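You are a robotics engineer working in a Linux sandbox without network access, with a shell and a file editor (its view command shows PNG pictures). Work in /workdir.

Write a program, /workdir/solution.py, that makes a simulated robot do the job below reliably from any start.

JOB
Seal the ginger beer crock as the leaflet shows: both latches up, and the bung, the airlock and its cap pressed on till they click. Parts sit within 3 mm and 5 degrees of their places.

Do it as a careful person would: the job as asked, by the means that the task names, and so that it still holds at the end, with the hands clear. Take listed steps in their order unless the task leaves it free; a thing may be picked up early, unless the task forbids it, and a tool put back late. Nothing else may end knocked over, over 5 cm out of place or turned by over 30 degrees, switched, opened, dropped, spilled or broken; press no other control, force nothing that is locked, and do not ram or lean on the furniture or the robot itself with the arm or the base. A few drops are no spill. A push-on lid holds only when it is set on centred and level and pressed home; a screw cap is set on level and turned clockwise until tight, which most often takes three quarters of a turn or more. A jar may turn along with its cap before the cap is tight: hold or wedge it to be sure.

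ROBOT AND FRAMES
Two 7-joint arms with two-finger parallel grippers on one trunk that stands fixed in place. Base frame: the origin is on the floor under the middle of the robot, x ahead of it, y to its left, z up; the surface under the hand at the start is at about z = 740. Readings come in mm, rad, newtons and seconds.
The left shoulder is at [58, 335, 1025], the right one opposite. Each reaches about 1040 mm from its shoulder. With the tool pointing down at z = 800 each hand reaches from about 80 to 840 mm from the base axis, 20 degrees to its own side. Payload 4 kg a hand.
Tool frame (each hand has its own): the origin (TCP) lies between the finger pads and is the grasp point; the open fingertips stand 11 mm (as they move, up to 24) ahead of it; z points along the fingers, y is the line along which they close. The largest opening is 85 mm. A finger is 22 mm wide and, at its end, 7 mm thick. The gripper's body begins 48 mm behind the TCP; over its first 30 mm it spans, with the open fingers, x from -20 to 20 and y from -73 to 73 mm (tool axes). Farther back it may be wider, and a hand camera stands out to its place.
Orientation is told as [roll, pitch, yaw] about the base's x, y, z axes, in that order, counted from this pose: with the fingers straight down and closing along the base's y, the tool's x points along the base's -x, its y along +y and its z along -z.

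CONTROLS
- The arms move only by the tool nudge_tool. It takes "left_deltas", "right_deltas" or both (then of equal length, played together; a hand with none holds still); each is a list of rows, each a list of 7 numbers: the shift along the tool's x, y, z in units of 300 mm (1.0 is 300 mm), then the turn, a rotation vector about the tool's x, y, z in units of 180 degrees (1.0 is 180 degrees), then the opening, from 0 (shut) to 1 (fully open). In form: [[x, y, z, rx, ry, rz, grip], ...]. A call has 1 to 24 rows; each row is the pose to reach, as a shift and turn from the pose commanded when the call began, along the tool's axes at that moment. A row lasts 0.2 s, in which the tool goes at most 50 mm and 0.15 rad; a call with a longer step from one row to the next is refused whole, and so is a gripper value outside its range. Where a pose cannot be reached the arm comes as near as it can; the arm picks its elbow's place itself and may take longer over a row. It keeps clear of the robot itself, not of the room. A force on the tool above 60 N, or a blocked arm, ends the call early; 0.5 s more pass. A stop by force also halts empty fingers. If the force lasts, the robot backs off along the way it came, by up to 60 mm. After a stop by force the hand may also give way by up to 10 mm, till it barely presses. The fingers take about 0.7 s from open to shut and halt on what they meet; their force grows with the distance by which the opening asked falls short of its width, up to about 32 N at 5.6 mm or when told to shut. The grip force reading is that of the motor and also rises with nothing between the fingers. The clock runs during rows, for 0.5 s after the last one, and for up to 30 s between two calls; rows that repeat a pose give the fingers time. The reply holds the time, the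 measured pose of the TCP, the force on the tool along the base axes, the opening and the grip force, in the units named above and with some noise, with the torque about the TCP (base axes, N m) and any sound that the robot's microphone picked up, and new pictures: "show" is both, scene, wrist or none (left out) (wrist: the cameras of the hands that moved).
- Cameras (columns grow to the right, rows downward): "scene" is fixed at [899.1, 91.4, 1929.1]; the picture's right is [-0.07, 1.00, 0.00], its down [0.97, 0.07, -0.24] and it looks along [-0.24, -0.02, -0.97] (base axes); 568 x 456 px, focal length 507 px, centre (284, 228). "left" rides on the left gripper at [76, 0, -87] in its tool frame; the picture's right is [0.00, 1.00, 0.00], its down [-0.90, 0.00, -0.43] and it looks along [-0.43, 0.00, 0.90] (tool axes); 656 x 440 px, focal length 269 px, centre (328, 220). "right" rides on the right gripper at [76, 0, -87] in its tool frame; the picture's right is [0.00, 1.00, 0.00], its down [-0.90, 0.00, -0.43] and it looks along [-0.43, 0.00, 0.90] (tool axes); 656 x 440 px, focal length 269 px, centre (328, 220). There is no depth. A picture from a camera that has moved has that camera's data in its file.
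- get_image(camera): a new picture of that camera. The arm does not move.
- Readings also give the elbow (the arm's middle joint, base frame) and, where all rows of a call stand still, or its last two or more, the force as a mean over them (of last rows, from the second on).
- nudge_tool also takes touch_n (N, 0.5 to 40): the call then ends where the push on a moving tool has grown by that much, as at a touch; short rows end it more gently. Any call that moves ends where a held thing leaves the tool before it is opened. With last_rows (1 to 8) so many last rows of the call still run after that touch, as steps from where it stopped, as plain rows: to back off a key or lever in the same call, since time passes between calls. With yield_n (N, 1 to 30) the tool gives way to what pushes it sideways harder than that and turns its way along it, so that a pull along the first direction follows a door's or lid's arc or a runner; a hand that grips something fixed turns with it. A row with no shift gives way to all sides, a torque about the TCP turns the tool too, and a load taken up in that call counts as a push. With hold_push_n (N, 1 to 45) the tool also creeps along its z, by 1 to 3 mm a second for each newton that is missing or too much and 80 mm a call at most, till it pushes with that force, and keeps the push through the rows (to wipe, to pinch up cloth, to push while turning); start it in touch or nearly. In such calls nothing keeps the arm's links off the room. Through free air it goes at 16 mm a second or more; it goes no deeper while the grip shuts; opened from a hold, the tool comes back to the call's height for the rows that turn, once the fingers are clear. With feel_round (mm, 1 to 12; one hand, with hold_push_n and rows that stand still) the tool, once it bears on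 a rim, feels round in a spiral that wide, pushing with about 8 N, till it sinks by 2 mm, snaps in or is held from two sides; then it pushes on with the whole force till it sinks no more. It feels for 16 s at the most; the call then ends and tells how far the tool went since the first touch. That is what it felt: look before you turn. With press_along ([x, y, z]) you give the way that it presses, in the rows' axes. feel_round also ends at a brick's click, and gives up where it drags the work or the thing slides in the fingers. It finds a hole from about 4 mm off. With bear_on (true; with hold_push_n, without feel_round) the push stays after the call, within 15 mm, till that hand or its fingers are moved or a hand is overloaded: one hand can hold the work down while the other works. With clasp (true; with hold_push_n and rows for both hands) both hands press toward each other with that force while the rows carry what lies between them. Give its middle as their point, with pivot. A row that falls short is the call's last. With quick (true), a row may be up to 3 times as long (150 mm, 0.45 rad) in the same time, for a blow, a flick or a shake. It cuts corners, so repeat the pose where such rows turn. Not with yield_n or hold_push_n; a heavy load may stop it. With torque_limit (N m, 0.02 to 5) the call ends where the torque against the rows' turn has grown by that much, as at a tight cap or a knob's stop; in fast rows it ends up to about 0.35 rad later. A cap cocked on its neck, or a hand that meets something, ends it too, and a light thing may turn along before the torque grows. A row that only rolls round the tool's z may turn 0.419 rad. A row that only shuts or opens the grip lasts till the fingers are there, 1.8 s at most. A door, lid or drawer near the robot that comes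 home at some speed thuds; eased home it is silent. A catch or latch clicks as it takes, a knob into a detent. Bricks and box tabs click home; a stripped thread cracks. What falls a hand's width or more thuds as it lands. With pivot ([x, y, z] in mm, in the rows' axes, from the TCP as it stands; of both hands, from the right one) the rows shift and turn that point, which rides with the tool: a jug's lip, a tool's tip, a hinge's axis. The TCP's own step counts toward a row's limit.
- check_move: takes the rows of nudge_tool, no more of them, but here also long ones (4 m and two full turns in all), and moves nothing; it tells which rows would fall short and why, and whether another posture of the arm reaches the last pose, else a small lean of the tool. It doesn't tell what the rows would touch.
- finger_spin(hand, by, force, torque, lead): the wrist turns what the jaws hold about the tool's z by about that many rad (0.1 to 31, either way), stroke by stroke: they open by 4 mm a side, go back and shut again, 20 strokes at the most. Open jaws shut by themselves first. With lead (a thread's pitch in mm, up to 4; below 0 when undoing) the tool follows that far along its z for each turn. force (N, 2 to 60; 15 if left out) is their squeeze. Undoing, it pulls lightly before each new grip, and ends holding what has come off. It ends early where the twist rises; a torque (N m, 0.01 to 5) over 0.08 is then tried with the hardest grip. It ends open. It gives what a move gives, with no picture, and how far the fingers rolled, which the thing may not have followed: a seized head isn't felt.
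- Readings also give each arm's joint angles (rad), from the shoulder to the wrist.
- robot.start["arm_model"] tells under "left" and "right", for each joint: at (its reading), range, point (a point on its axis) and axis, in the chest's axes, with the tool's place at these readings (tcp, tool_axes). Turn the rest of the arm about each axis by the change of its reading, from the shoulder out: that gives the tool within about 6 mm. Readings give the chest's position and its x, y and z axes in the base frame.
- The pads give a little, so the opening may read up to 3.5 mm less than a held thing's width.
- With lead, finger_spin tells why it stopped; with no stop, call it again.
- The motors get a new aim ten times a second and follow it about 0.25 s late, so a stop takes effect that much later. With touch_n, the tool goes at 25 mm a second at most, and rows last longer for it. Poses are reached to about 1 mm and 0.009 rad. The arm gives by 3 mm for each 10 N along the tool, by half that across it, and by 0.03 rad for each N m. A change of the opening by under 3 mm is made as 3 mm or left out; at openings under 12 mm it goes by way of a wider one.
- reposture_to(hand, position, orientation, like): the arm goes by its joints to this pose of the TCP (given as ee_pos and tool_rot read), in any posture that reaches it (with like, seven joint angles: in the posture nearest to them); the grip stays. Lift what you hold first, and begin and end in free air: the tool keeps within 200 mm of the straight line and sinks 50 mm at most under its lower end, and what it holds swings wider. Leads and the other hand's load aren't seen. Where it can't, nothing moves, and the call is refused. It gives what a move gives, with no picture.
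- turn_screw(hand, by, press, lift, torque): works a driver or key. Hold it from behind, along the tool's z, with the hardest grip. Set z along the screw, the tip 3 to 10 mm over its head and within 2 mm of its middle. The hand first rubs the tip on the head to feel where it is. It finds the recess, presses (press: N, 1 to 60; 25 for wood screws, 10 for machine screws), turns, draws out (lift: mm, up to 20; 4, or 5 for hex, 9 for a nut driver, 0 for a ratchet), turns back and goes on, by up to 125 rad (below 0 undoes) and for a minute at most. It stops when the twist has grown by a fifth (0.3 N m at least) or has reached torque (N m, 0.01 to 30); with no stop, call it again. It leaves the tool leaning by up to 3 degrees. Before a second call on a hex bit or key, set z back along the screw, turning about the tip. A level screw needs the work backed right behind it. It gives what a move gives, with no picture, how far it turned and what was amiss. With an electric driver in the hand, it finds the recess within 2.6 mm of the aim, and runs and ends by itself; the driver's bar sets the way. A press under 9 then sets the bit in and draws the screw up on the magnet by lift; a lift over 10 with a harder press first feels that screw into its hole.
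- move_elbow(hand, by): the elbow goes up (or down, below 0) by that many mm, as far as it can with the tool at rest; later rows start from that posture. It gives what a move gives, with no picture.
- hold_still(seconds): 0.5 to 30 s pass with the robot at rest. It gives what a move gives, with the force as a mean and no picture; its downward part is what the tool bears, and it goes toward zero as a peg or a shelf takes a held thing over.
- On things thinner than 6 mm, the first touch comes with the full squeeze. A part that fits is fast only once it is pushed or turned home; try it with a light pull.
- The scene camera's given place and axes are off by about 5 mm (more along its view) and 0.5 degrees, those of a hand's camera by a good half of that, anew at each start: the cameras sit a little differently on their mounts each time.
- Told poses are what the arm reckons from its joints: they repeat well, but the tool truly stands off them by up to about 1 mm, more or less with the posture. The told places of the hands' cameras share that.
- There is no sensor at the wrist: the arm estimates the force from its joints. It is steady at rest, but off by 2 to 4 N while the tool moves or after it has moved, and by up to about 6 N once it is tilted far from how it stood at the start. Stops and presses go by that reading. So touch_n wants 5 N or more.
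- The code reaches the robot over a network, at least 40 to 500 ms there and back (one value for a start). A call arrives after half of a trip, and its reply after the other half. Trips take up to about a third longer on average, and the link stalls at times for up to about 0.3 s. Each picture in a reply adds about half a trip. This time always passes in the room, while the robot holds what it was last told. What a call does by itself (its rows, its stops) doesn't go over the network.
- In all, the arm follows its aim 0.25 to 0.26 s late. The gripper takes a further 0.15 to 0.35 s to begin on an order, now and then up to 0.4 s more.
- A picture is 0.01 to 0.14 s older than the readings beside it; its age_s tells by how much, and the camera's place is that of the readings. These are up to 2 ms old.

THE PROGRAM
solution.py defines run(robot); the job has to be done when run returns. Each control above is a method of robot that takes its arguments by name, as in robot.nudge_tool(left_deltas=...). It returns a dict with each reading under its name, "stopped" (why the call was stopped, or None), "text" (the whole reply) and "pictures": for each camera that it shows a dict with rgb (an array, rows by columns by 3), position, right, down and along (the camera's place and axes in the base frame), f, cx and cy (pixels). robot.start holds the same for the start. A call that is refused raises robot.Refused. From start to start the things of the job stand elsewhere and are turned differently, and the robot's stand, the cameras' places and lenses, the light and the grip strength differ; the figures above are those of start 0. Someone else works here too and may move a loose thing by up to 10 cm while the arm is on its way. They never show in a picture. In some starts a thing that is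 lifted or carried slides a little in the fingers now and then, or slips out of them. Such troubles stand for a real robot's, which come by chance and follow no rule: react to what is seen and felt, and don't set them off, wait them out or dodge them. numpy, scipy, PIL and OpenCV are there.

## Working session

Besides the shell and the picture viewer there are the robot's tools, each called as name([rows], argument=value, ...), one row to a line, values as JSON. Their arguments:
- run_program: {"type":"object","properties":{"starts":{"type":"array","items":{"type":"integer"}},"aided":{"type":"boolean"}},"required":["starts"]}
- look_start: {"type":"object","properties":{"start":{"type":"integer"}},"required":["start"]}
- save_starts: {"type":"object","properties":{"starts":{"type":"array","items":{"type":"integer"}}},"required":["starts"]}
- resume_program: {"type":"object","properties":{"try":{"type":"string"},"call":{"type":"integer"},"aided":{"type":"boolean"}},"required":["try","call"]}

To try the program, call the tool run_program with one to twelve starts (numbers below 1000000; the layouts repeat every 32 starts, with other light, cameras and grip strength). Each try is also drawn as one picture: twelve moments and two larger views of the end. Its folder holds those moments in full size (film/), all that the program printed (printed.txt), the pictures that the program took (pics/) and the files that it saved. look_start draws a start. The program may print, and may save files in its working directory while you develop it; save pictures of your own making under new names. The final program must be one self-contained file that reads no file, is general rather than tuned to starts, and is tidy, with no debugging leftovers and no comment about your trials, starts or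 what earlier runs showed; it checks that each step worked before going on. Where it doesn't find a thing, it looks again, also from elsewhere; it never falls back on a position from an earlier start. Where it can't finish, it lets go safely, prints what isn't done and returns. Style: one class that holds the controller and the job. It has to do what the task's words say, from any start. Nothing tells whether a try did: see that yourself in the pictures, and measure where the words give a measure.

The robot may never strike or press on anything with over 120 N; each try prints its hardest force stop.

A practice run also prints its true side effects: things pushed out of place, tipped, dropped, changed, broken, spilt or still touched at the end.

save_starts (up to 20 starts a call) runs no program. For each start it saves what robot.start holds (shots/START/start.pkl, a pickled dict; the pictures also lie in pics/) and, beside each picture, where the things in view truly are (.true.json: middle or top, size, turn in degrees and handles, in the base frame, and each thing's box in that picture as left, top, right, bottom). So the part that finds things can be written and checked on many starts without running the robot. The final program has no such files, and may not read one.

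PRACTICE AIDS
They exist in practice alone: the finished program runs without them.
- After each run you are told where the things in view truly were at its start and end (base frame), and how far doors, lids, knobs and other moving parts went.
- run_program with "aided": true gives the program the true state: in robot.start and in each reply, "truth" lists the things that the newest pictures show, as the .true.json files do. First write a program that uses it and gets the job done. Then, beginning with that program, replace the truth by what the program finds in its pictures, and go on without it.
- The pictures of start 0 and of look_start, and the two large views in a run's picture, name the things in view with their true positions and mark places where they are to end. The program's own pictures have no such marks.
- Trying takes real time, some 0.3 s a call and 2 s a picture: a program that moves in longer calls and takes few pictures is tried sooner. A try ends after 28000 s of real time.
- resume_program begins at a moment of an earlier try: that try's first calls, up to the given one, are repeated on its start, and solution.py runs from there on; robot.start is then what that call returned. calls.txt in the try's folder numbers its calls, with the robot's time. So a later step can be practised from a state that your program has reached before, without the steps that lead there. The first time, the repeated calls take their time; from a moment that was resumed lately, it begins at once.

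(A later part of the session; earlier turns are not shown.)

View /workdir/m.png

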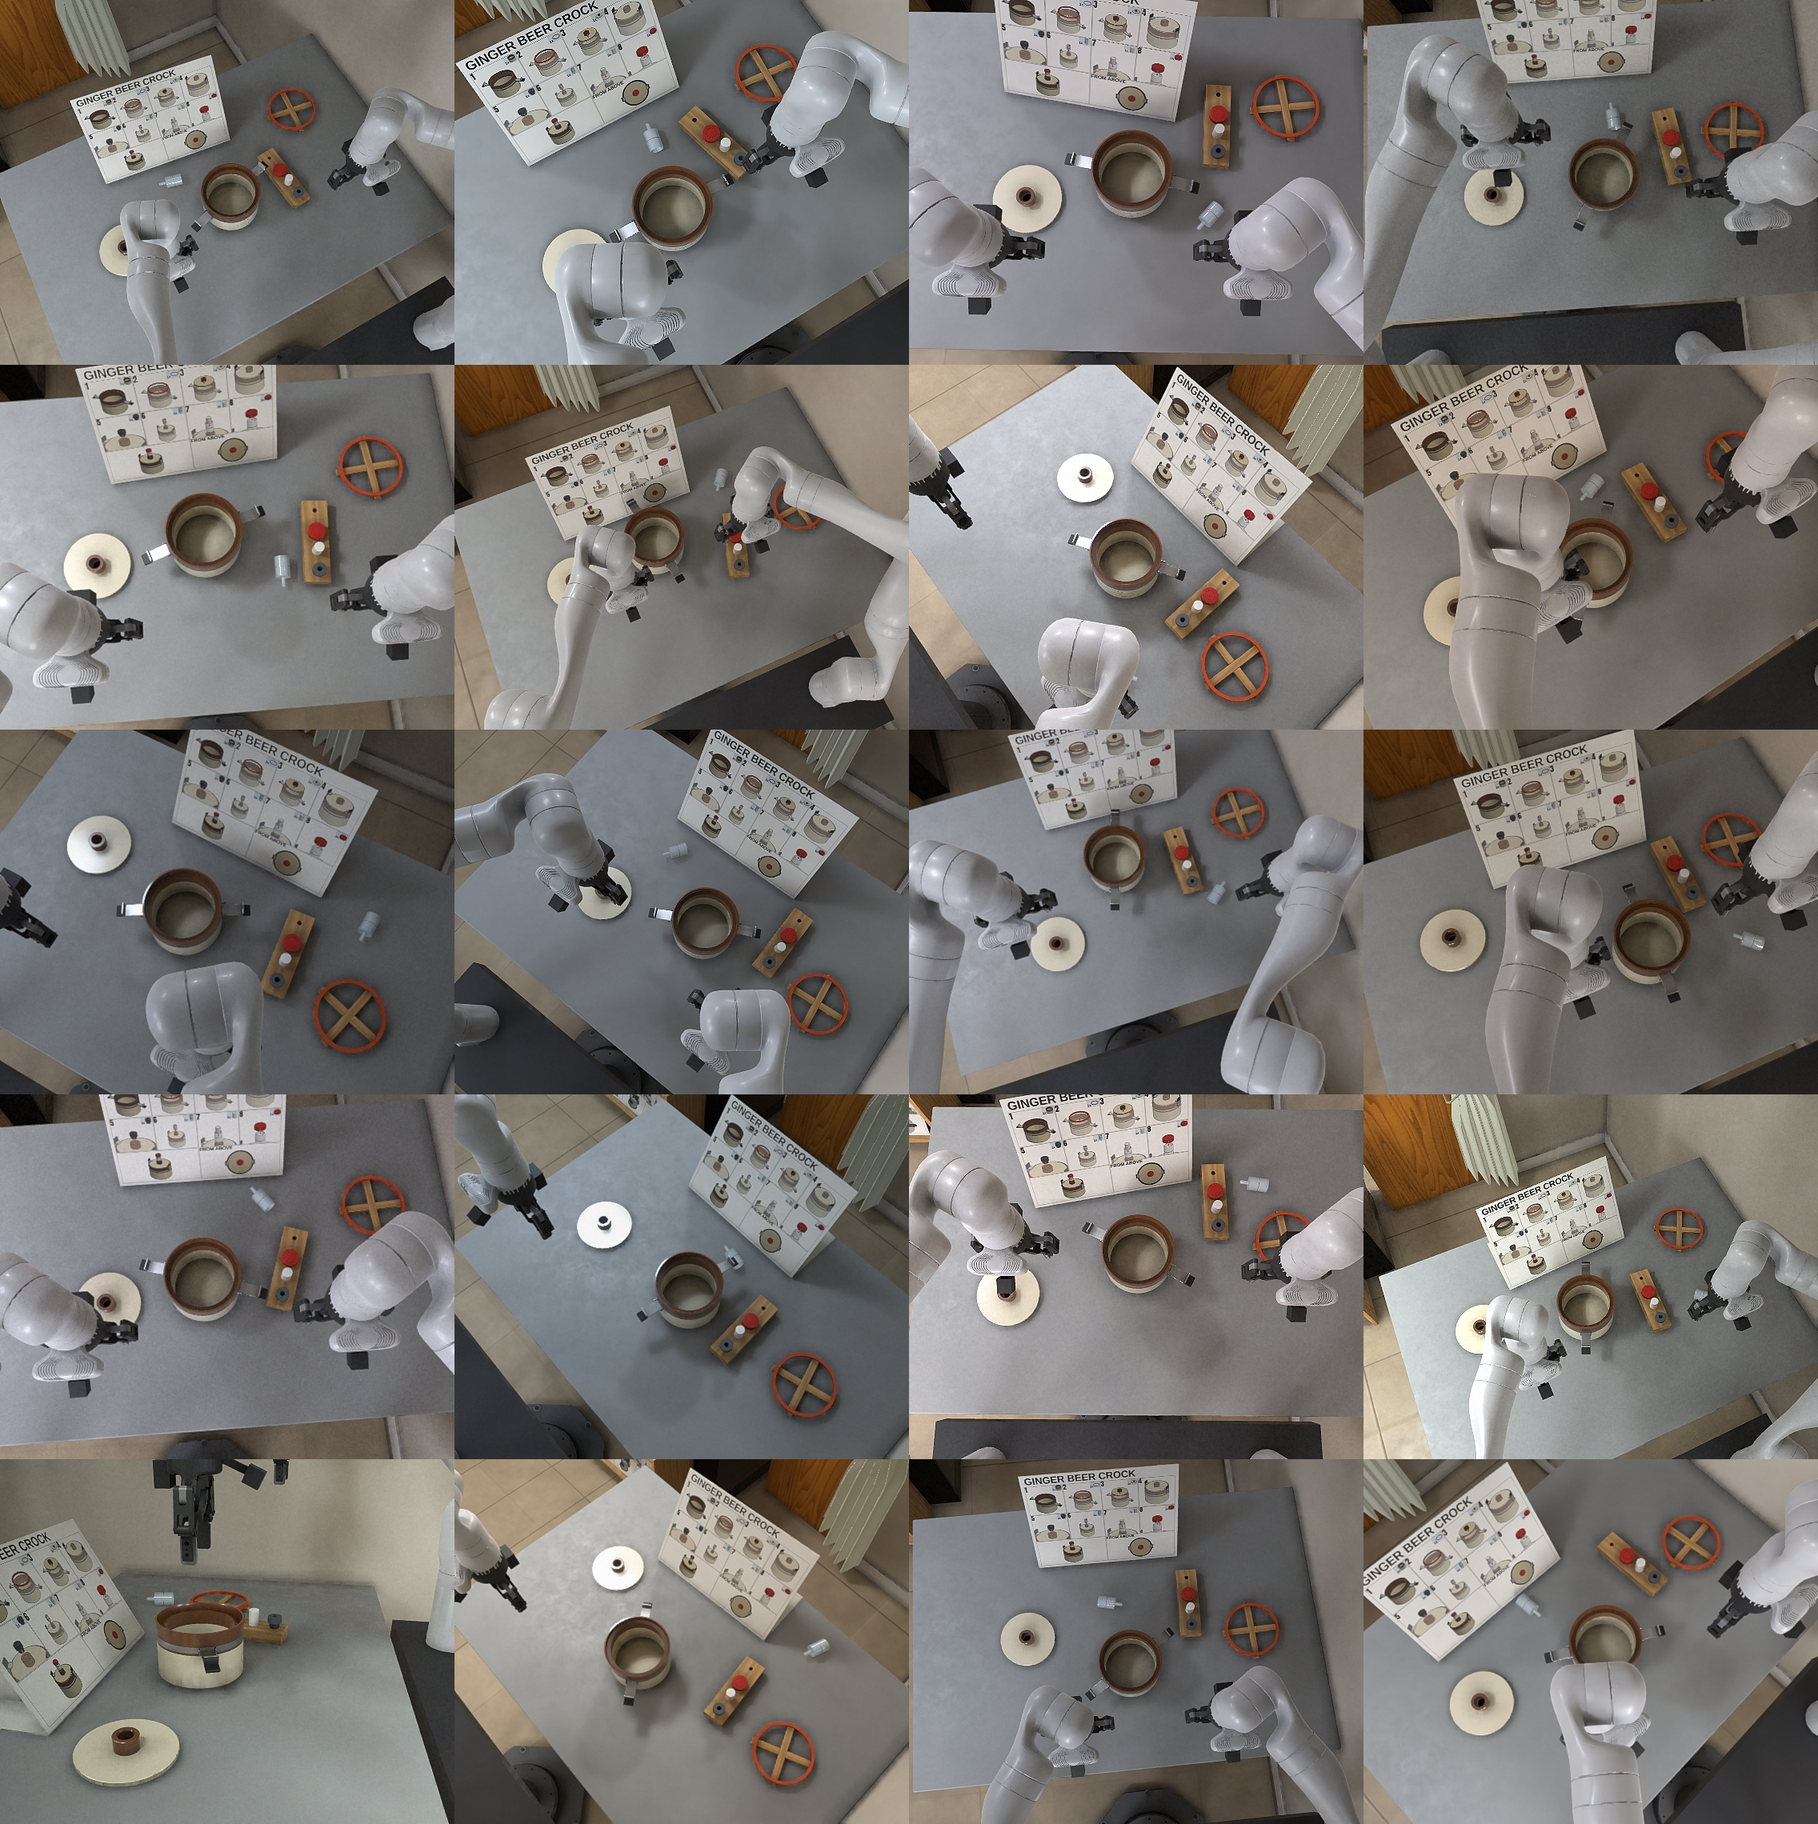

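```bash
mkdir -p /workdir/dev; cd /workdir; cat > dev/lib0.py <<'E'
import numpy as np, pickle, json, math
from scipy.spatial.transform import Rotation as Rot
R0=np.diag([-1.,1.,-1.])
def rz(a): return Rot.from_euler('z',a).as_matrix()
def down(yaw,lean=0.0):
    "lean>0: fingers tip toward the tool's -x (away from the camera)"
    return rz(yaw)@Rot.from_euler('y',-lean).as_matrix()@R0
class Base:
    def __init__(s,robot):
        s.r=robot; s.last=robot.start; s.grip={h:min(1,robot.start[h+'_gripper_width']/85) for h in('left','right')}
        s.cmd={h:s.pose(h) for h in('left','right')}
        s.T={}; s.note(robot.start); s.shots=[]
    def note(s,rep):
        s.last=rep
        t=rep.get('truth')
        if t:
            for x in (t['things'] if isinstance(t,dict) else t): s.T[x['name']]=x
        return rep
    def pose(s,h):
        return np.array(s.last[h+'_ee_pos'],float), Rot.from_euler('xyz',s.last[h+'_tool_rot']).as_matrix()@R0
    def rows(s,h,path,step=45,turn=.14):
        p0,Q0=s.cmd[h]; out=[]; p,Q=p0,Q0
        for (p1,Q1,g) in path:
            rv=Rot.from_matrix(Q.T@Q1).as_rotvec()
            n=max(1,int(math.ceil(max(np.linalg.norm(p1-p)/step,np.linalg.norm(rv)/turn))))
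            for i in range(1,n+1):
                out.append((p+(p1-p)*i/n,Q@Rot.from_rotvec(rv*i/n).as_matrix(),g))
            p,Q=p1,Q1
        return out
    def play(s,h,poses,**k):
        for i in range(0,len(poses),24):
            p0,Q0=s.cmd[h]; ch=poses[i:i+24]
            rows=[[*(Q0.T@(p-p0)/300),*(Rot.from_matrix(Q0.T@Q).as_rotvec()/np.pi),g] for p,Q,g in ch]
            rep=s.note(s.r.nudge_tool(**{h+'_deltas':[[float(v) for v in r] for r in rows]},**k))
            s.grip[h]=ch[-1][2]
            if rep['stopped'] or 'hold_push_n' in k or 'yield_n' in k or np.linalg.norm(s.pose(h)[0]-ch[-1][0])>4:
                s.cmd[h]=s.pose(h); print('  !',rep['stopped'],np.round(s.pose(h)[0]-ch[-1][0],1),s.extra(rep)); 
                if rep['stopped']: break
            else: s.cmd[h]=ch[-1][:2]
        return rep
    def extra(s,rep):
        return ' | '.join(l for l in rep['text'].split('\n') if not l.startswith(('left_','right_','chest','t:','truth')))[:600]
    def go(s,h,p=None,Q=None,g=None,step=45,**k):
        p=s.cmd[h][0] if p is None else np.array(p,float); Q=s.cmd[h][1] if Q is None else Q
        return s.play(h,s.rows(h,[(p,Q,s.grip[h] if g is None else g)],step),**k)
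    def pic(s,cam,tag=''):
        rep=s.note(s.r.get_image(camera=cam)); P=rep['pictures'][cam]
        s.shots.append(dict(tag=tag,cam=cam,pic=P,rep={k:v for k,v in rep.items() if k!='pictures'}))
        return P
    def st(s,h,tag=''):
        L=s.last; print(tag,'t',L['t'],h,L[h+'_ee_pos'],L[h+'_tool_rot'],'F',L[h+'_force'],'w',L[h+'_gripper_width'],'ff',L[h+'_finger_force'],'q',L[h+'_joint angles'],s.extra(L))
    def save(s): pickle.dump(s.shots,open('shots.pkl','wb'))
    def c(s,n): return np.array(s.T[n]['centre'],float)
E
cat > dev/e1.py <<'E'
def run(robot):
    s=Base(robot)
    print(robot.start.keys()); print(str(robot.start.get('truth'))[:300])
    try:
        s.go('left',[350,450,1050]); s.go('right',[350,-450,1050]); s.pic('scene')
        print(s.last['text'])
        for n,t in s.T.items(): print(t)
        def view(h,tgt,dist,yaw,lean,tag):
            Q=down(yaw,lean)
            al=Q@np.array([-.43,0,.9]); cam=np.array(tgt)-al*dist-Q@np.array([-.9,0,-.43])*(-dist*0.25)
            p=cam-Q@np.array([76,0,-87.])
            cur=s.cmd[h][0]
            if np.linalg.norm(cur[:2]-p[:2])>120:
                s.go(h,[cur[0],cur[1],1000]); s.go(h,[p[0],p[1],1000],Q)
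            s.go(h,p,Q); s.pic(h,tag); s.st(h,tag)
        C=s.c('stoneware crock'); 
        view('left',s.c('crock lid'),180,0,0,'lid')
        view('left',s.c('crock lid'),170,0,.6,'lid')
        view('left',C+[0,0,50],210,0,-.2,'crock')
        view('left',C+[0,0,50],200,0,.5,'crock')
        L=s.c('left crock latch') if s.c('left crock latch')[1]>C[1] else s.c('right crock latch')
        view('left',L,170,0,.6,'latch')
        view('left',L,170,0,0,'latch')
        s.go('left',s.cmd['left'][0]+[0,0,100]); s.go('left',[350,450,1050],down(0))
        view('right',s.c('sealing ring'),190,0,0,'ring')
        view('right',s.c('sealing ring'),190,0,.5,'ring')
        view('right',s.c('airlock float'),170,0,0,'block')
        view('right',s.c('airlock float'),170,0,-.25,'block')
        view('right',s.c('airlock float'),170,1.0,.5,'block')
        view('right',s.c('airlock'),150,0,0,'airlock')
        view('right',s.c('airlock'),150,0.8,0,'airlock')
        s.go('right',s.cmd['right'][0]+[0,0,200]); s.go('right',[700,0,1000],down(0,.6)); s.pic('right','leaflet')
    finally: s.save()
E
cat dev/lib0.py dev/e1.py > solution.py
```

```text
(no output)
```

run_program(starts=[6], aided=true)

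```text
start 6: the program crashed; ended at 10 s after 7 calls; force stops 0; side effects: none; picture: runs/003_start6/film.png
truly, at the start (base frame, mm): stoneware crock middle [589.0, 12.0, 799.0], turned 55.0 degrees; sealing ring middle [741.0, -394.0, 756.0], turned -101.0 degrees; crock lid middle [680.0, 353.0, 757.0], turned -46.0 degrees; airlock float middle [749.0, -198.0, 787.0], turned -106.0 degrees; rubber bung middle [701.0, -184.0, 783.0], turned -106.0 degrees; airlock middle [583.0, -198.0, 757.0], turned -49.0 degrees; airlock cap middle [792.0, -211.0, 776.0], turned -106.0 degrees; left crock latch middle [517.0, -90.0, 821.0], turned to 100.0 degrees (shut 0.0, open 100.0); right crock latch middle [661.0, 114.0, 821.0], turned to 100.0 degrees (shut 0.0, open 100.0)
truly, at the end (base frame, mm): stoneware crock middle [589.0, 12.0, 799.0], turned 55.0 degrees; sealing ring middle [741.0, -394.0, 756.0], turned -101.0 degrees; crock lid middle [680.0, 353.0, 757.0], turned -46.0 degrees; airlock float middle [749.0, -198.0, 787.0], turned -106.0 degrees; rubber bung middle [701.0, -184.0, 783.0], turned -106.0 degrees; airlock middle [583.0, -198.0, 757.0], turned -49.0 degrees; airlock cap middle [792.0, -211.0, 776.0], turned -106.0 degrees; right crock latch middle [661.0, 114.0, 821.0], turned to 100.0 degrees (shut 0.0, open 100.0); leaflet middle [948.0, 84.0, 873.0], turned -93.0 degrees
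truly, parts that move: left crock latch turns from 0 (shut) to 100 (open) degrees: 100 at the start, 100 to 100 on the way, 100 at the end; right crock latch turns from 0 (shut) to 100 (open) degrees: 100 at the start, 100 to 100 on the way, 100 at the end
'stoneware crock', 'centre': [589.0, 12.0, 799.0], 'size': [190.0, 172.0, 118.0], 'yaw': 55.0, 'tilt': 0, 'foot_top_z': [740.0, 858.0]}, {'name': 'sealing ring', 'centre': [741.0, -394.0, 756.0], 'size': [159.0, 159.0, 8.0], 'yaw': -101.0, 'tilt': 0, 'foot_top_z': [752.0, 760.0]}, {'name':
taken
{'name': 'stoneware crock', 'centre': [589.0, 12.0, 799.0], 'size': [190.0, 172.0, 118.0], 'yaw': 55.0, 'tilt': 0, 'foot_top_z': [740.0, 858.0]}
{'name': 'sealing ring', 'centre': [741.0, -394.0, 756.0], 'size': [159.0, 159.0, 8.0], 'yaw': -101.0, 'tilt': 0, 'foot_top_z': [752.0, 760.0]}
{'name': 'crock lid', 'centre': [680.0, 353.0, 757.0], 'size': [159.0, 159.0, 34.0], 'yaw': -46.0, 'tilt': 0, 'foot_top_z': [740.0, 774.0]}
{'name': 'airlock float', 'centre': [749.0, -198.0, 787.0], 'size': [23.0, 23.0, 37.0], 'yaw': -106.0, 'tilt': 0, 'foot_top_z': [769.0, 806.0]}
{'name': 'rubber bung', 'centre': [701.0, -184.0, 783.0], 'size': [32.0, 30.0, 28.0], 'yaw': -106.0, 'tilt': 0, 'foot_top_z': [769.0, 797.0]}
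{'name': 'airlock', 'centre': [583.0, -198.0, 757.0], 'size': [35.0, 35.0, 72.0], 'yaw': -49.0, 'tilt': 90, 'foot_top_z': [740.0, 775.0]}
{'name': 'airlock cap', 'centre': [792.0, -211.0, 776.0], 'size': [42.0, 42.0, 15.0], 'yaw': -106.0, 'tilt': 0, 'foot_top_z': [769.0, 784.0]}
{'name': 'left crock latch', 'centre': [517.0, -90.0, 821.0], 'handles': [[508.0, -102.0, 816.0]], 'moves': 'turns', 'axis': [0.82, -0.58, 0.0], 'pivot': [537.0, -62.0, 825.0], 'now': 100.0, 'shut_open': [0.0, 100.0]}
{'name': 'right crock latch', 'centre': [661.0, 114.0, 821.0], 'handles': [[670.0, 126.0, 816.0]], 'moves': 'turns', 'axis': [-0.82, 0.58, 0.0], 'pivot': [641.0, 86.0, 825.0], 'now': 100.0, 'shut_open': [0.0, 100.0]}
Traceback (most recent call last):
  File "solution.py", line 70, in run
    view('left',s.c('crock lid'),180,0,0,'lid')
    ~~~~^^^^^^^^^^^^^^^^^^^^^^^^^^^^^^^^^^^^^^^
  File "solution.py", line 68, in view
    s.go(h,p,Q); s.pic(h,tag); s.st(h,tag)
                               ~~~~^^^^^^^
  File "solution.py", line 51, in st
    L=s.last; print(tag,'t',L['t'],h,L[h+'_ee_pos'],L[h+'_tool_rot'],'F',L[h+'_force'],'w',L[h+'_gripper_width'],'ff',L[h+'_finger_force'],'q',L[h+'_joint angles'],s.extra(L))
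                            ~^^^^^
KeyError: 't'
```

```bash
cd /workdir; sed -i "s/        s.last=rep$/        if 't' in rep: s.last=rep/" dev/lib0.py; sed -i "s/rep={k:v for k,v in rep.items() if k!='pictures'}/rep={k:v for k,v in s.last.items() if k!='pictures'},T=dict(s.T)/" dev/lib0.py; sed -i "/print(robot.start.keys/d; /for n,t in s.T.items/d" dev/e1.py; cat dev/lib0.py dev/e1.py > solution.py
```

```text
(no output)
```

run_program(starts=[6], aided=true)

```text
start 6: the program ran to its end; ended at 62 s after 48 calls; force stops 0; side effects: none; picture: runs/004_start6/film.png
truly, at the start (base frame, mm): stoneware crock middle [589.0, 12.0, 799.0], turned 55.0 degrees; sealing ring middle [741.0, -394.0, 756.0], turned -101.0 degrees; crock lid middle [680.0, 353.0, 757.0], turned -46.0 degrees; airlock float middle [749.0, -198.0, 787.0], turned -106.0 degrees; rubber bung middle [701.0, -184.0, 783.0], turned -106.0 degrees; airlock middle [583.0, -198.0, 757.0], turned -49.0 degrees; airlock cap middle [792.0, -211.0, 776.0], turned -106.0 degrees; left crock latch middle [517.0, -90.0, 821.0], turned to 100.0 degrees (shut 0.0, open 100.0); right crock latch middle [661.0, 114.0, 821.0], turned to 100.0 degrees (shut 0.0, open 100.0)
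truly, at the end (base frame, mm): stoneware crock middle [589.0, 12.0, 799.0], turned 55.0 degrees; sealing ring middle [741.0, -394.0, 756.0], turned -101.0 degrees; crock lid middle [680.0, 353.0, 757.0], turned -46.0 degrees; airlock float middle [749.0, -198.0, 787.0], turned -106.0 degrees; rubber bung middle [701.0, -184.0, 783.0], turned -106.0 degrees; airlock cap middle [792.0, -211.0, 776.0], turned -106.0 degrees; right crock latch middle [661.0, 114.0, 821.0], turned to 100.0 degrees (shut 0.0, open 100.0); left crock latch middle [517.0, -90.0, 821.0], turned to 100.0 degrees (shut 0.0, open 100.0); leaflet middle [948.0, 84.0, 873.0], turned -93.0 degrees; wooden parts block middle [773.0, -205.0, 754.0], turned -106.0 degrees
truly, parts that move: left crock latch turns from 0 (shut) to 100 (open) degrees: 100 at the start, 100 to 100 on the way, 100 at the end; right crock latch turns from 0 (shut) to 100 (open) degrees: 100 at the start, 100 to 100 on the way, 100 at the end
ints allow a turn about the tool's z of: [5.934, 0.0] | hardest press of base, trunk or arm so far: 108 N | stops so far: 4
  ! None [-33.3 -32.1  96.2] right hand out of reach, approached as far as the arm can: row 1 (row 1: joint 4 at its end (1 is at the shoulder); short by 35.0 mm and 0.105 rad) | right joints allow a turn about the tool's z of: [5.934, 0.0] | hardest press of base, trunk or arm so far: 108 N | stops so far: 4
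block t 48.7 right [776.4, -230.1, 954.7] [0.0, -0.093, 0.0] F [-0.7, -3.7, 1.0] w 85.1 ff 0.0 q [0.129, 1.234, -0.709, 0.058, 0.712, 1.773, 2.978] right hand out of reach, approached as far as the arm can: row 1 (row 1: joint 4 at its end (1 is at the shoulder); short by 35.0 mm and 0.105 rad) | right joints allow a turn about the tool's z of: [5.934, 0.0] | hardest press of base, trunk or arm so far: 108 N | stops so far: 4
  ! None [ 11.2 -11.9  28.6] right hand out of reach, approached as far as the arm can: row 6 (row 6: joint 7 at its end (1 is at the shoulder); short by 12.0 mm and 0.157 rad) | right joints allow a turn about the tool's z of: [6.109, 0.0] | hardest press of base, trunk or arm so far: 108 N | stops so far: 4
block t 51.5 right [757.9, -213.5, 909.3] [0.052, -0.344, 0.59] F [-2.2, -2.0, 0.4] w 85.1 ff 0.1 q [-0.311, 1.431, -1.887, 0.979, 1.607, 1.562, 3.056] right hand out of reach, approached as far as the arm can: row 6 (row 6: joint 7 at its end (1 is at the shoulder); short by 12.0 mm and 0.157 rad) | right joints allow a turn about the tool's z of: [6.109, 0.0] | hardest press of base, trunk or arm so far: 108 N | stops so far: 4
  ! None [ -0.6  -2.7 -81.1] right hand out of reach, approached as far as the arm can: row 1 (row 1: joint 7 at its end (1 is at the shoulder); short by 21.0 mm and 0.0 rad) | right joints allow a turn about the tool's z of: [6.109, 0.0] | hardest press of base, trunk or arm so far: 108 N | stops so far: 4
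airlock t 55.5 right [628.9, -197.4, 820.0] [-0.005, -0.004, -0.002] F [-0.5, -2.5, 0.1] w 85.1 ff 0.1 q [-0.279, 1.307, -1.422, 1.253, 1.281, 1.518, 2.194] right joints allow a turn about the tool's z of: [6.283, -0.873] | hardest press of base, trunk or arm so far: 108 N | stops so far: 4
airlock t 57.4 right [615.5, -164.8, 820.2] [-0.005, 0.0, 0.808] F [-0.9, -2.8, -1.8] w 85.1 ff 0.1 q [-0.232, 1.342, -1.492, 1.276, 1.335, 1.564, 2.915] right joints allow a turn about the tool's z of: [6.283, -0.175] | hardest press of base, trunk or arm so far: 108 N | stops so far: 4
```

```bash
cd /workdir; ls runs/004_start6 runs/004_start6/pics; cut -c1-420 runs/004_start6/printed.txt | head -24; head -30 runs/004_start6/calls.txt | cut -c1-200
```

```text
runs/004_start6:
calls.txt
film
film.png
pics
printed.txt
shots.pkl
solution.py

runs/004_start6/pics:
000_left.json
000_left.png
000_right.json
000_right.png
000_scene.json
000_scene.png
003_scene.json
003_scene.png
008_left.json
008_left.png
010_left.json
010_left.png
015_left.json
015_left.png
017_left.json
017_left.png
022_left.json
022_left.png
024_left.json
024_left.png
031_right.json
031_right.png
036_right.json
036_right.png
042_right.json
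042_right.png
044_right.json
044_right.png
046_right.json
046_right.png
051_right.json
051_right.png
053_right.json
053_right.png
057_right.json
057_right.png
t: 5.0
left_ee_pos: [350.2, 449.9, 1050.2]
left_tool_rot: [0.0, 0.0, 0.002]
left_force: [1.7, 0.6, 0.4]
left_wrist_torque: [-0.21, 0.2, 0.16]
left_gripper_width: 85.1
left_finger_force: 0.1
left_joint angles: [-1.52, 0.613, -1.801, 1.792, 0.595, 1.518, 2.777]
left_elbow: [59.2, 566.9, 1372.9]
right_ee_pos: [350.1, -449.9, 1050.3]
right_tool_rot: [0.005, -0.003, 0.0]
right_force: [-0.2, -1.7, 1.2]
right_wrist_torque: [0.37, 0.07, -0.05]
right_gripper_width: 85.1
right_finger_force: 0.1
right_joint angles: [-1.604, 0.429, -1.651, 1.794, 0.429, 1.396, 3.009]
right_elbow: [42.0, -499.1, 1409.9]
right joints allow a turn about the tool's z of: [6.283, -0.873]
chest position: [-0.2, 0.1, 1024.8]
chest axes: [[1.0, -0.0001, 0.0], [0.0001, 1.0, 0.0], [0.0, 0.0, 1.0]]
lid t 10.4 left [719.2, 353.0, 850.9] [0.002, 0.0, 0.0] F [1.3, 0.9, -0.3] w 85.1 ff 0.1 q [-0.337, 1.215, -1.098, 0.808, 0.993, 1.504, 2.777] left joints allow a turn about the tool's z of: [0.349, -6.283]
lid t 12.4 left [665.5, 352.9, 850.2] [0.0, -0.599, -0.004] F [-0.6, -1.2, 1.5] w 85.1 ff 0.0 q [-0.614, 0.853, -0.89, 1.866, 1.676, 0.543, 1.791] left joints allow a turn about the tool's z of: [1.222, -4.887]
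  ! None [ 2.7 42.7 -0.3] left hand out of reach, approached as far as the arm can: row 8 (row 8: joint 4, 6 at its end (1 is at the shoulder); short by 43.0 mm and 0.105 rad) | left joints allow a turn about the tool's z of: [0.349, -5.585]
  ! None [ 1.6 40.8 34.3] left hand out of reach, approached as far as the arm can: row 1 (row 1: joint 4, 6 at its end (1 is at the shoulder); short by 25.0 mm and 0.052 rad) | left joints allow a turn about the tool's z of: [0.349, -5.585]
1 1.8 s nudge_tool
2 5.0 s nudge_tool
3 5.0 s get_image
4 6.1 s nudge_tool
5 8.8 s nudge_tool
6 10.4 s nudge_tool
7 10.4 s get_image
8 12.4 s nudge_tool
9 12.5 s get_image
10 13.9 s nudge_tool
11 16.9 s nudge_tool
12 17.7 s nudge_tool
13 17.8 s get_image
14 20.4 s nudge_tool
15 20.5 s get_image
16 21.3 s nudge_tool
17 22.5 s nudge_tool
18 23.4 s nudge_tool
19 23.5 s get_image
20 25.4 s nudge_tool
21 25.5 s get_image
22 26.9 s nudge_tool
23 31.1 s nudge_tool
24 32.2 s nudge_tool
25 33.9 s nudge_tool
26 34.9 s nudge_tool
27 34.9 s get_image
28 37.0 s nudge_tool
29 39.2 s nudge_tool
30 40.6 s nudge_tool
```

View /workdir/runs/004_start6/film.png

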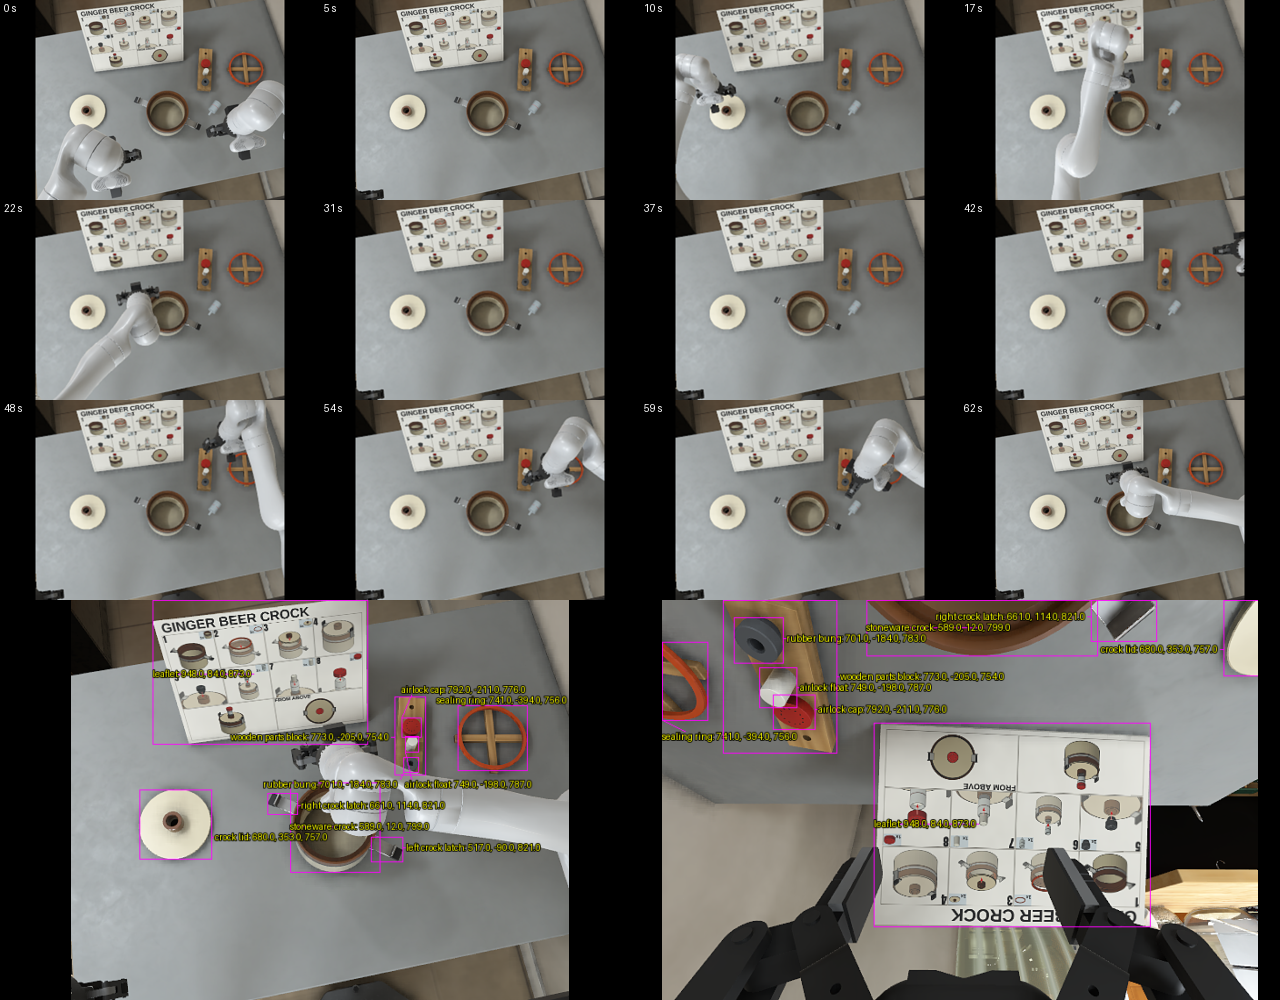

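```bash
cd /workdir; cut -c1-520 runs/004_start6/printed.txt | sed -n 25,44p; cat > dev/mont.py <<'E'
import sys
from PIL import Image
def mont(files,out,cols=2,scale=1,crop=None):
    ims=[Image.open(f).convert('RGB') if isinstance(f,str) else Image.fromarray(f) for f in files]
    if crop: ims=[i.crop(crop) for i in ims]
    if scale!=1: ims=[i.resize((int(i.width*scale),int(i.height*scale)),Image.LANCZOS) for i in ims]
    w=max(i.width for i in ims);h=max(i.height for i in ims)
    W=Image.new('RGB',(w*cols,h*((len(ims)+cols-1)//cols)))
    for k,i in enumerate(ims): W.paste(i,((k%cols)*w,(k//cols)*h))
    W.save(out)
if __name__=='__main__':
    mont(sys.argv[3:],'/workdir/m.png',int(sys.argv[1]),float(sys.argv[2]))
E
cd runs/004_start6/pics; python3 /workdir/dev/mont.py 2 1.3 008_left.png 010_left.png 015_left.png 017_left.png 022_left.png 024_left.png
```

```text
crock t 17.7 left [647.6, 52.8, 998.8] [0.0, 0.105, -0.003] F [1.1, 0.3, 1.4] w 85.1 ff 0.0 q [0.419, 1.187, -0.937, 0.021, 0.881, 2.037, 2.688] left hand out of reach, approached as far as the arm can: row 1 (row 1: joint 4, 6 at its end (1 is at the shoulder); short by 25.0 mm and 0.052 rad) | left joints allow a turn about the tool's z of: [0.349, -5.585]
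crock t 20.4 left [565.1, 12.6, 965.7] [0.002, -0.503, 0.0] F [1.3, -0.3, 0.0] w 85.1 ff 0.0 q [0.18, 0.696, -0.935, 1.559, 1.133, 1.077, 1.677] left joints allow a turn about the tool's z of: [1.396, -6.283]
latch t 23.4 left [647.4, 114.0, 913.4] [0.004, -0.602, 0.003] F [-0.4, 0.0, -1.0] w 85.1 ff 0.0 q [-0.016, 0.74, -0.813, 1.693, 1.372, 0.805, 1.628] left joints allow a turn about the tool's z of: [1.396, -6.283]
latch t 25.4 left [701.8, 114.0, 904.9] [-0.002, 0.0, 0.005] F [-0.5, 1.5, 1.2] w 85.1 ff 0.0 q [0.112, 1.178, -1.028, 0.578, 0.915, 1.628, 2.538] left joints allow a turn about the tool's z of: [0.524, -5.76]
  ! stopped in row 2 (right hand): the arm was blocked (upper arm on something outside); the commanded pose is now the measured one [-1.5 -1.6 20.2] right joints allow a turn about the tool's z of: [6.283, -0.873] | the right upper arm leant on something, up to 20 N | stops so far: 1 | stopped in row 2 (right hand): the arm was blocked (upper arm on something outside); the commanded pose is now the measured one
  ! stopped in row 2 (right hand): the arm was blocked (upper arm on something outside); the commanded pose is now the measured one [-421.7  -59.3   20.9] right joints allow a turn about the tool's z of: [6.283, -0.873] | the right upper arm leant on something, up to 39 N | hardest press of base, trunk or arm so far: 31 N | stops so far: 2 | stopped in row 2 (right hand): the arm was blocked (upper arm on something outside); the commanded pose is now the measured one
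  ! stopped in row 2 (right hand): the arm was blocked; the commanded pose is now the measured one [-398.4  -57.8  152.1] right joints allow a turn about the tool's z of: [6.283, -0.873] | the right upper arm leant on something, up to 26 N | hardest press of base, trunk or arm so far: 31 N | stops so far: 3 | stopped in row 2 (right hand): the arm was blocked; the commanded pose is now the measured one
ring t 34.9 right [379.6, -451.8, 1012.5] [-0.023, 0.005, -0.014] F [-0.3, -1.1, 0.0] w 85.1 ff 0.1 q [-1.379, 0.524, -1.518, 1.815, 0.56, 1.346, 2.85] right joints allow a turn about the tool's z of: [6.283, -0.873] | the right upper arm leant on something, up to 26 N | hardest press of base, trunk or arm so far: 31 N | stops so far: 3 | stopped in row 2 (right hand): the arm was blocked; the commanded pose is now the measured one
  ! stopped in row 1 (right hand): the arm was blocked (upper arm on something outside); the commanded pose is now the measured one [-0.5 -3.9 10.3] right joints allow a turn about the tool's z of: [6.283, -0.873] | the right upper arm leant on something, up to 109 N | hardest press of base, trunk or arm so far: 108 N | stops so far: 4 | stopped in row 1 (right hand): the arm was blocked (upper arm on something outside); the commanded pose is now the measured one
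ring t 40.6 right [723.1, -393.5, 865.0] [0.0, -0.501, -0.001] F [-0.3, -1.5, -0.3] w 85.1 ff 0.1 q [-0.623, 0.946, -0.937, 1.527, 1.197, 0.688, 2.395] right joints allow a turn about the tool's z of: [6.283, -0.698] | hardest press of base, trunk or arm so far: 108 N | stops so far: 4
  ! None [-17.2 -48.3   0. ] right hand out of reach, approached as far as the arm can: row 4 (row 4: joint 4 at its end (1 is at the shoulder); short by 11.0 mm and 0.035 rad) | right joints allow a turn about the tool's z of: [5.934, 0.0] | hardest press of base, trunk or arm so far: 108 N | stops so far: 4
  ! None [-13.8 -33.4  84.9] right hand out of reach, approached as far as the arm can: row 2 (row 2: joint 4 at its end (1 is at the shoulder); short by 23.0 mm and 0.035 rad) | right joints allow a turn about the tool's z of: [5.934, 0.0] | hardest press of base, trunk or arm so far: 108 N | stops so far: 4
block t 47.6 right [776.4, -231.4, 956.2] [-0.002, -0.093, 0.0] F [-0.2, -2.1, 1.0] w 85.1 ff 0.0 q [0.136, 1.237, -0.707, 0.037, 0.716, 1.784, 2.986] right hand out of reach, approached as far as the arm can: row 2 (row 2: joint 4 at its end (1 is at the shoulder); short by 23.0 mm and 0.035 rad) | right joints allow a turn about the tool's z of: [5.934, 0.0] | hardest press of base, trunk or arm so far: 108 N | stops so far: 4
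  ! None [-33.3 -32.1  96.2] right hand out of reach, approached as far as the arm can: row 1 (row 1: joint 4 at its end (1 is at the shoulder); short by 35.0 mm and 0.105 rad) | right joints allow a turn about the tool's z of: [5.934, 0.0] | hardest press of base, trunk or arm so far: 108 N | stops so far: 4
block t 48.7 right [776.4, -230.1, 954.7] [0.0, -0.093, 0.0] F [-0.7, -3.7, 1.0] w 85.1 ff 0.0 q [0.129, 1.234, -0.709, 0.058, 0.712, 1.773, 2.978] right hand out of reach, approached as far as the arm can: row 1 (row 1: joint 4 at its end (1 is at the shoulder); short by 35.0 mm and 0.105 rad) | right joints allow a turn about the tool's z of: [5.934, 0.0] | hardest press of base, trunk or arm so far: 108 N | stops so far: 4
  ! None [ 11.2 -11.9  28.6] right hand out of reach, approached as far as the arm can: row 6 (row 6: joint 7 at its end (1 is at the shoulder); short by 12.0 mm and 0.157 rad) | right joints allow a turn about the tool's z of: [6.109, 0.0] | hardest press of base, trunk or arm so far: 108 N | stops so far: 4
block t 51.5 right [757.9, -213.5, 909.3] [0.052, -0.344, 0.59] F [-2.2, -2.0, 0.4] w 85.1 ff 0.1 q [-0.311, 1.431, -1.887, 0.979, 1.607, 1.562, 3.056] right hand out of reach, approached as far as the arm can: row 6 (row 6: joint 7 at its end (1 is at the shoulder); short by 12.0 mm and 0.157 rad) | right joints allow a turn about the tool's z of: [6.109, 0.0] | hardest press of base, trunk or arm so far: 108 N | stops so far: 4
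  ! None [ -0.6  -2.7 -81.1] right hand out of reach, approached as far as the arm can: row 1 (row 1: joint 7 at its end (1 is at the shoulder); short by 21.0 mm and 0.0 rad) | right joints allow a turn about the tool's z of: [6.109, 0.0] | hardest press of base, trunk or arm so far: 108 N | stops so far: 4
airlock t 55.5 right [628.9, -197.4, 820.0] [-0.005, -0.004, -0.002] F [-0.5, -2.5, 0.1] w 85.1 ff 0.1 q [-0.279, 1.307, -1.422, 1.253, 1.281, 1.518, 2.194] right joints allow a turn about the tool's z of: [6.283, -0.873] | hardest press of base, trunk or arm so far: 108 N | stops so far: 4
airlock t 57.4 right [615.5, -164.8, 820.2] [-0.005, 0.0, 0.808] F [-0.9, -2.8, -1.8] w 85.1 ff 0.1 q [-0.232, 1.342, -1.492, 1.276, 1.335, 1.564, 2.915] right joints allow a turn about the tool's z of: [6.283, -0.175] | hardest press of base, trunk or arm so far: 108 N | stops so far: 4
```

View /workdir/m.png

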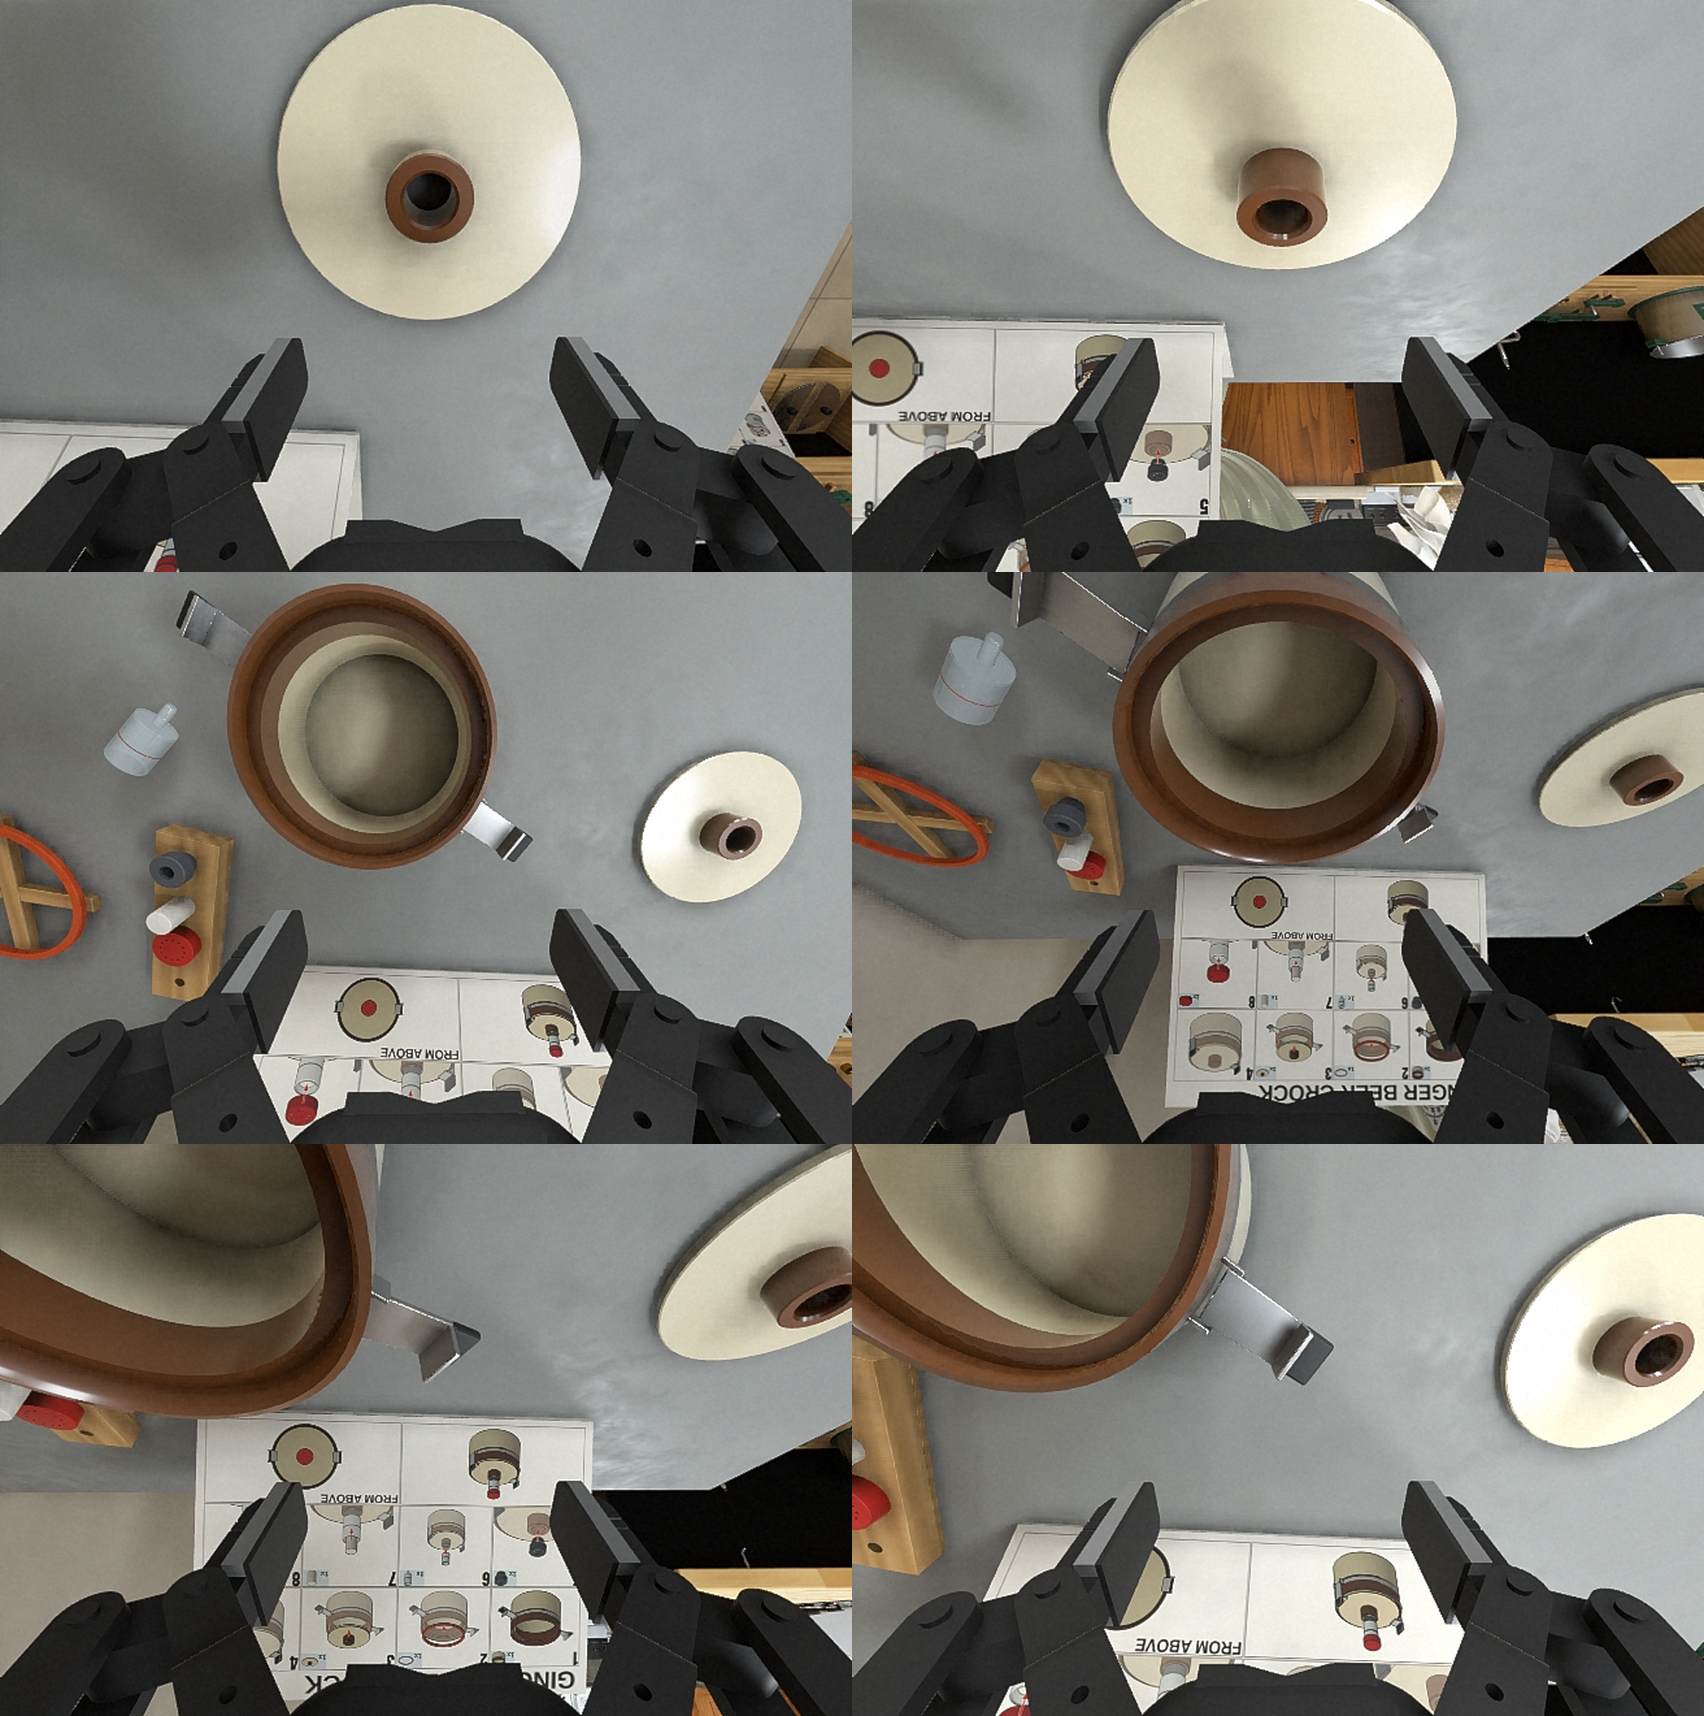

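```bash
cd /workdir/runs/004_start6/pics; python3 /workdir/dev/mont.py 2 1.2 036_right.png 046_right.png 051_right.png 053_right.png 031_right.png 003_scene.png
```

```text
(no output)
```

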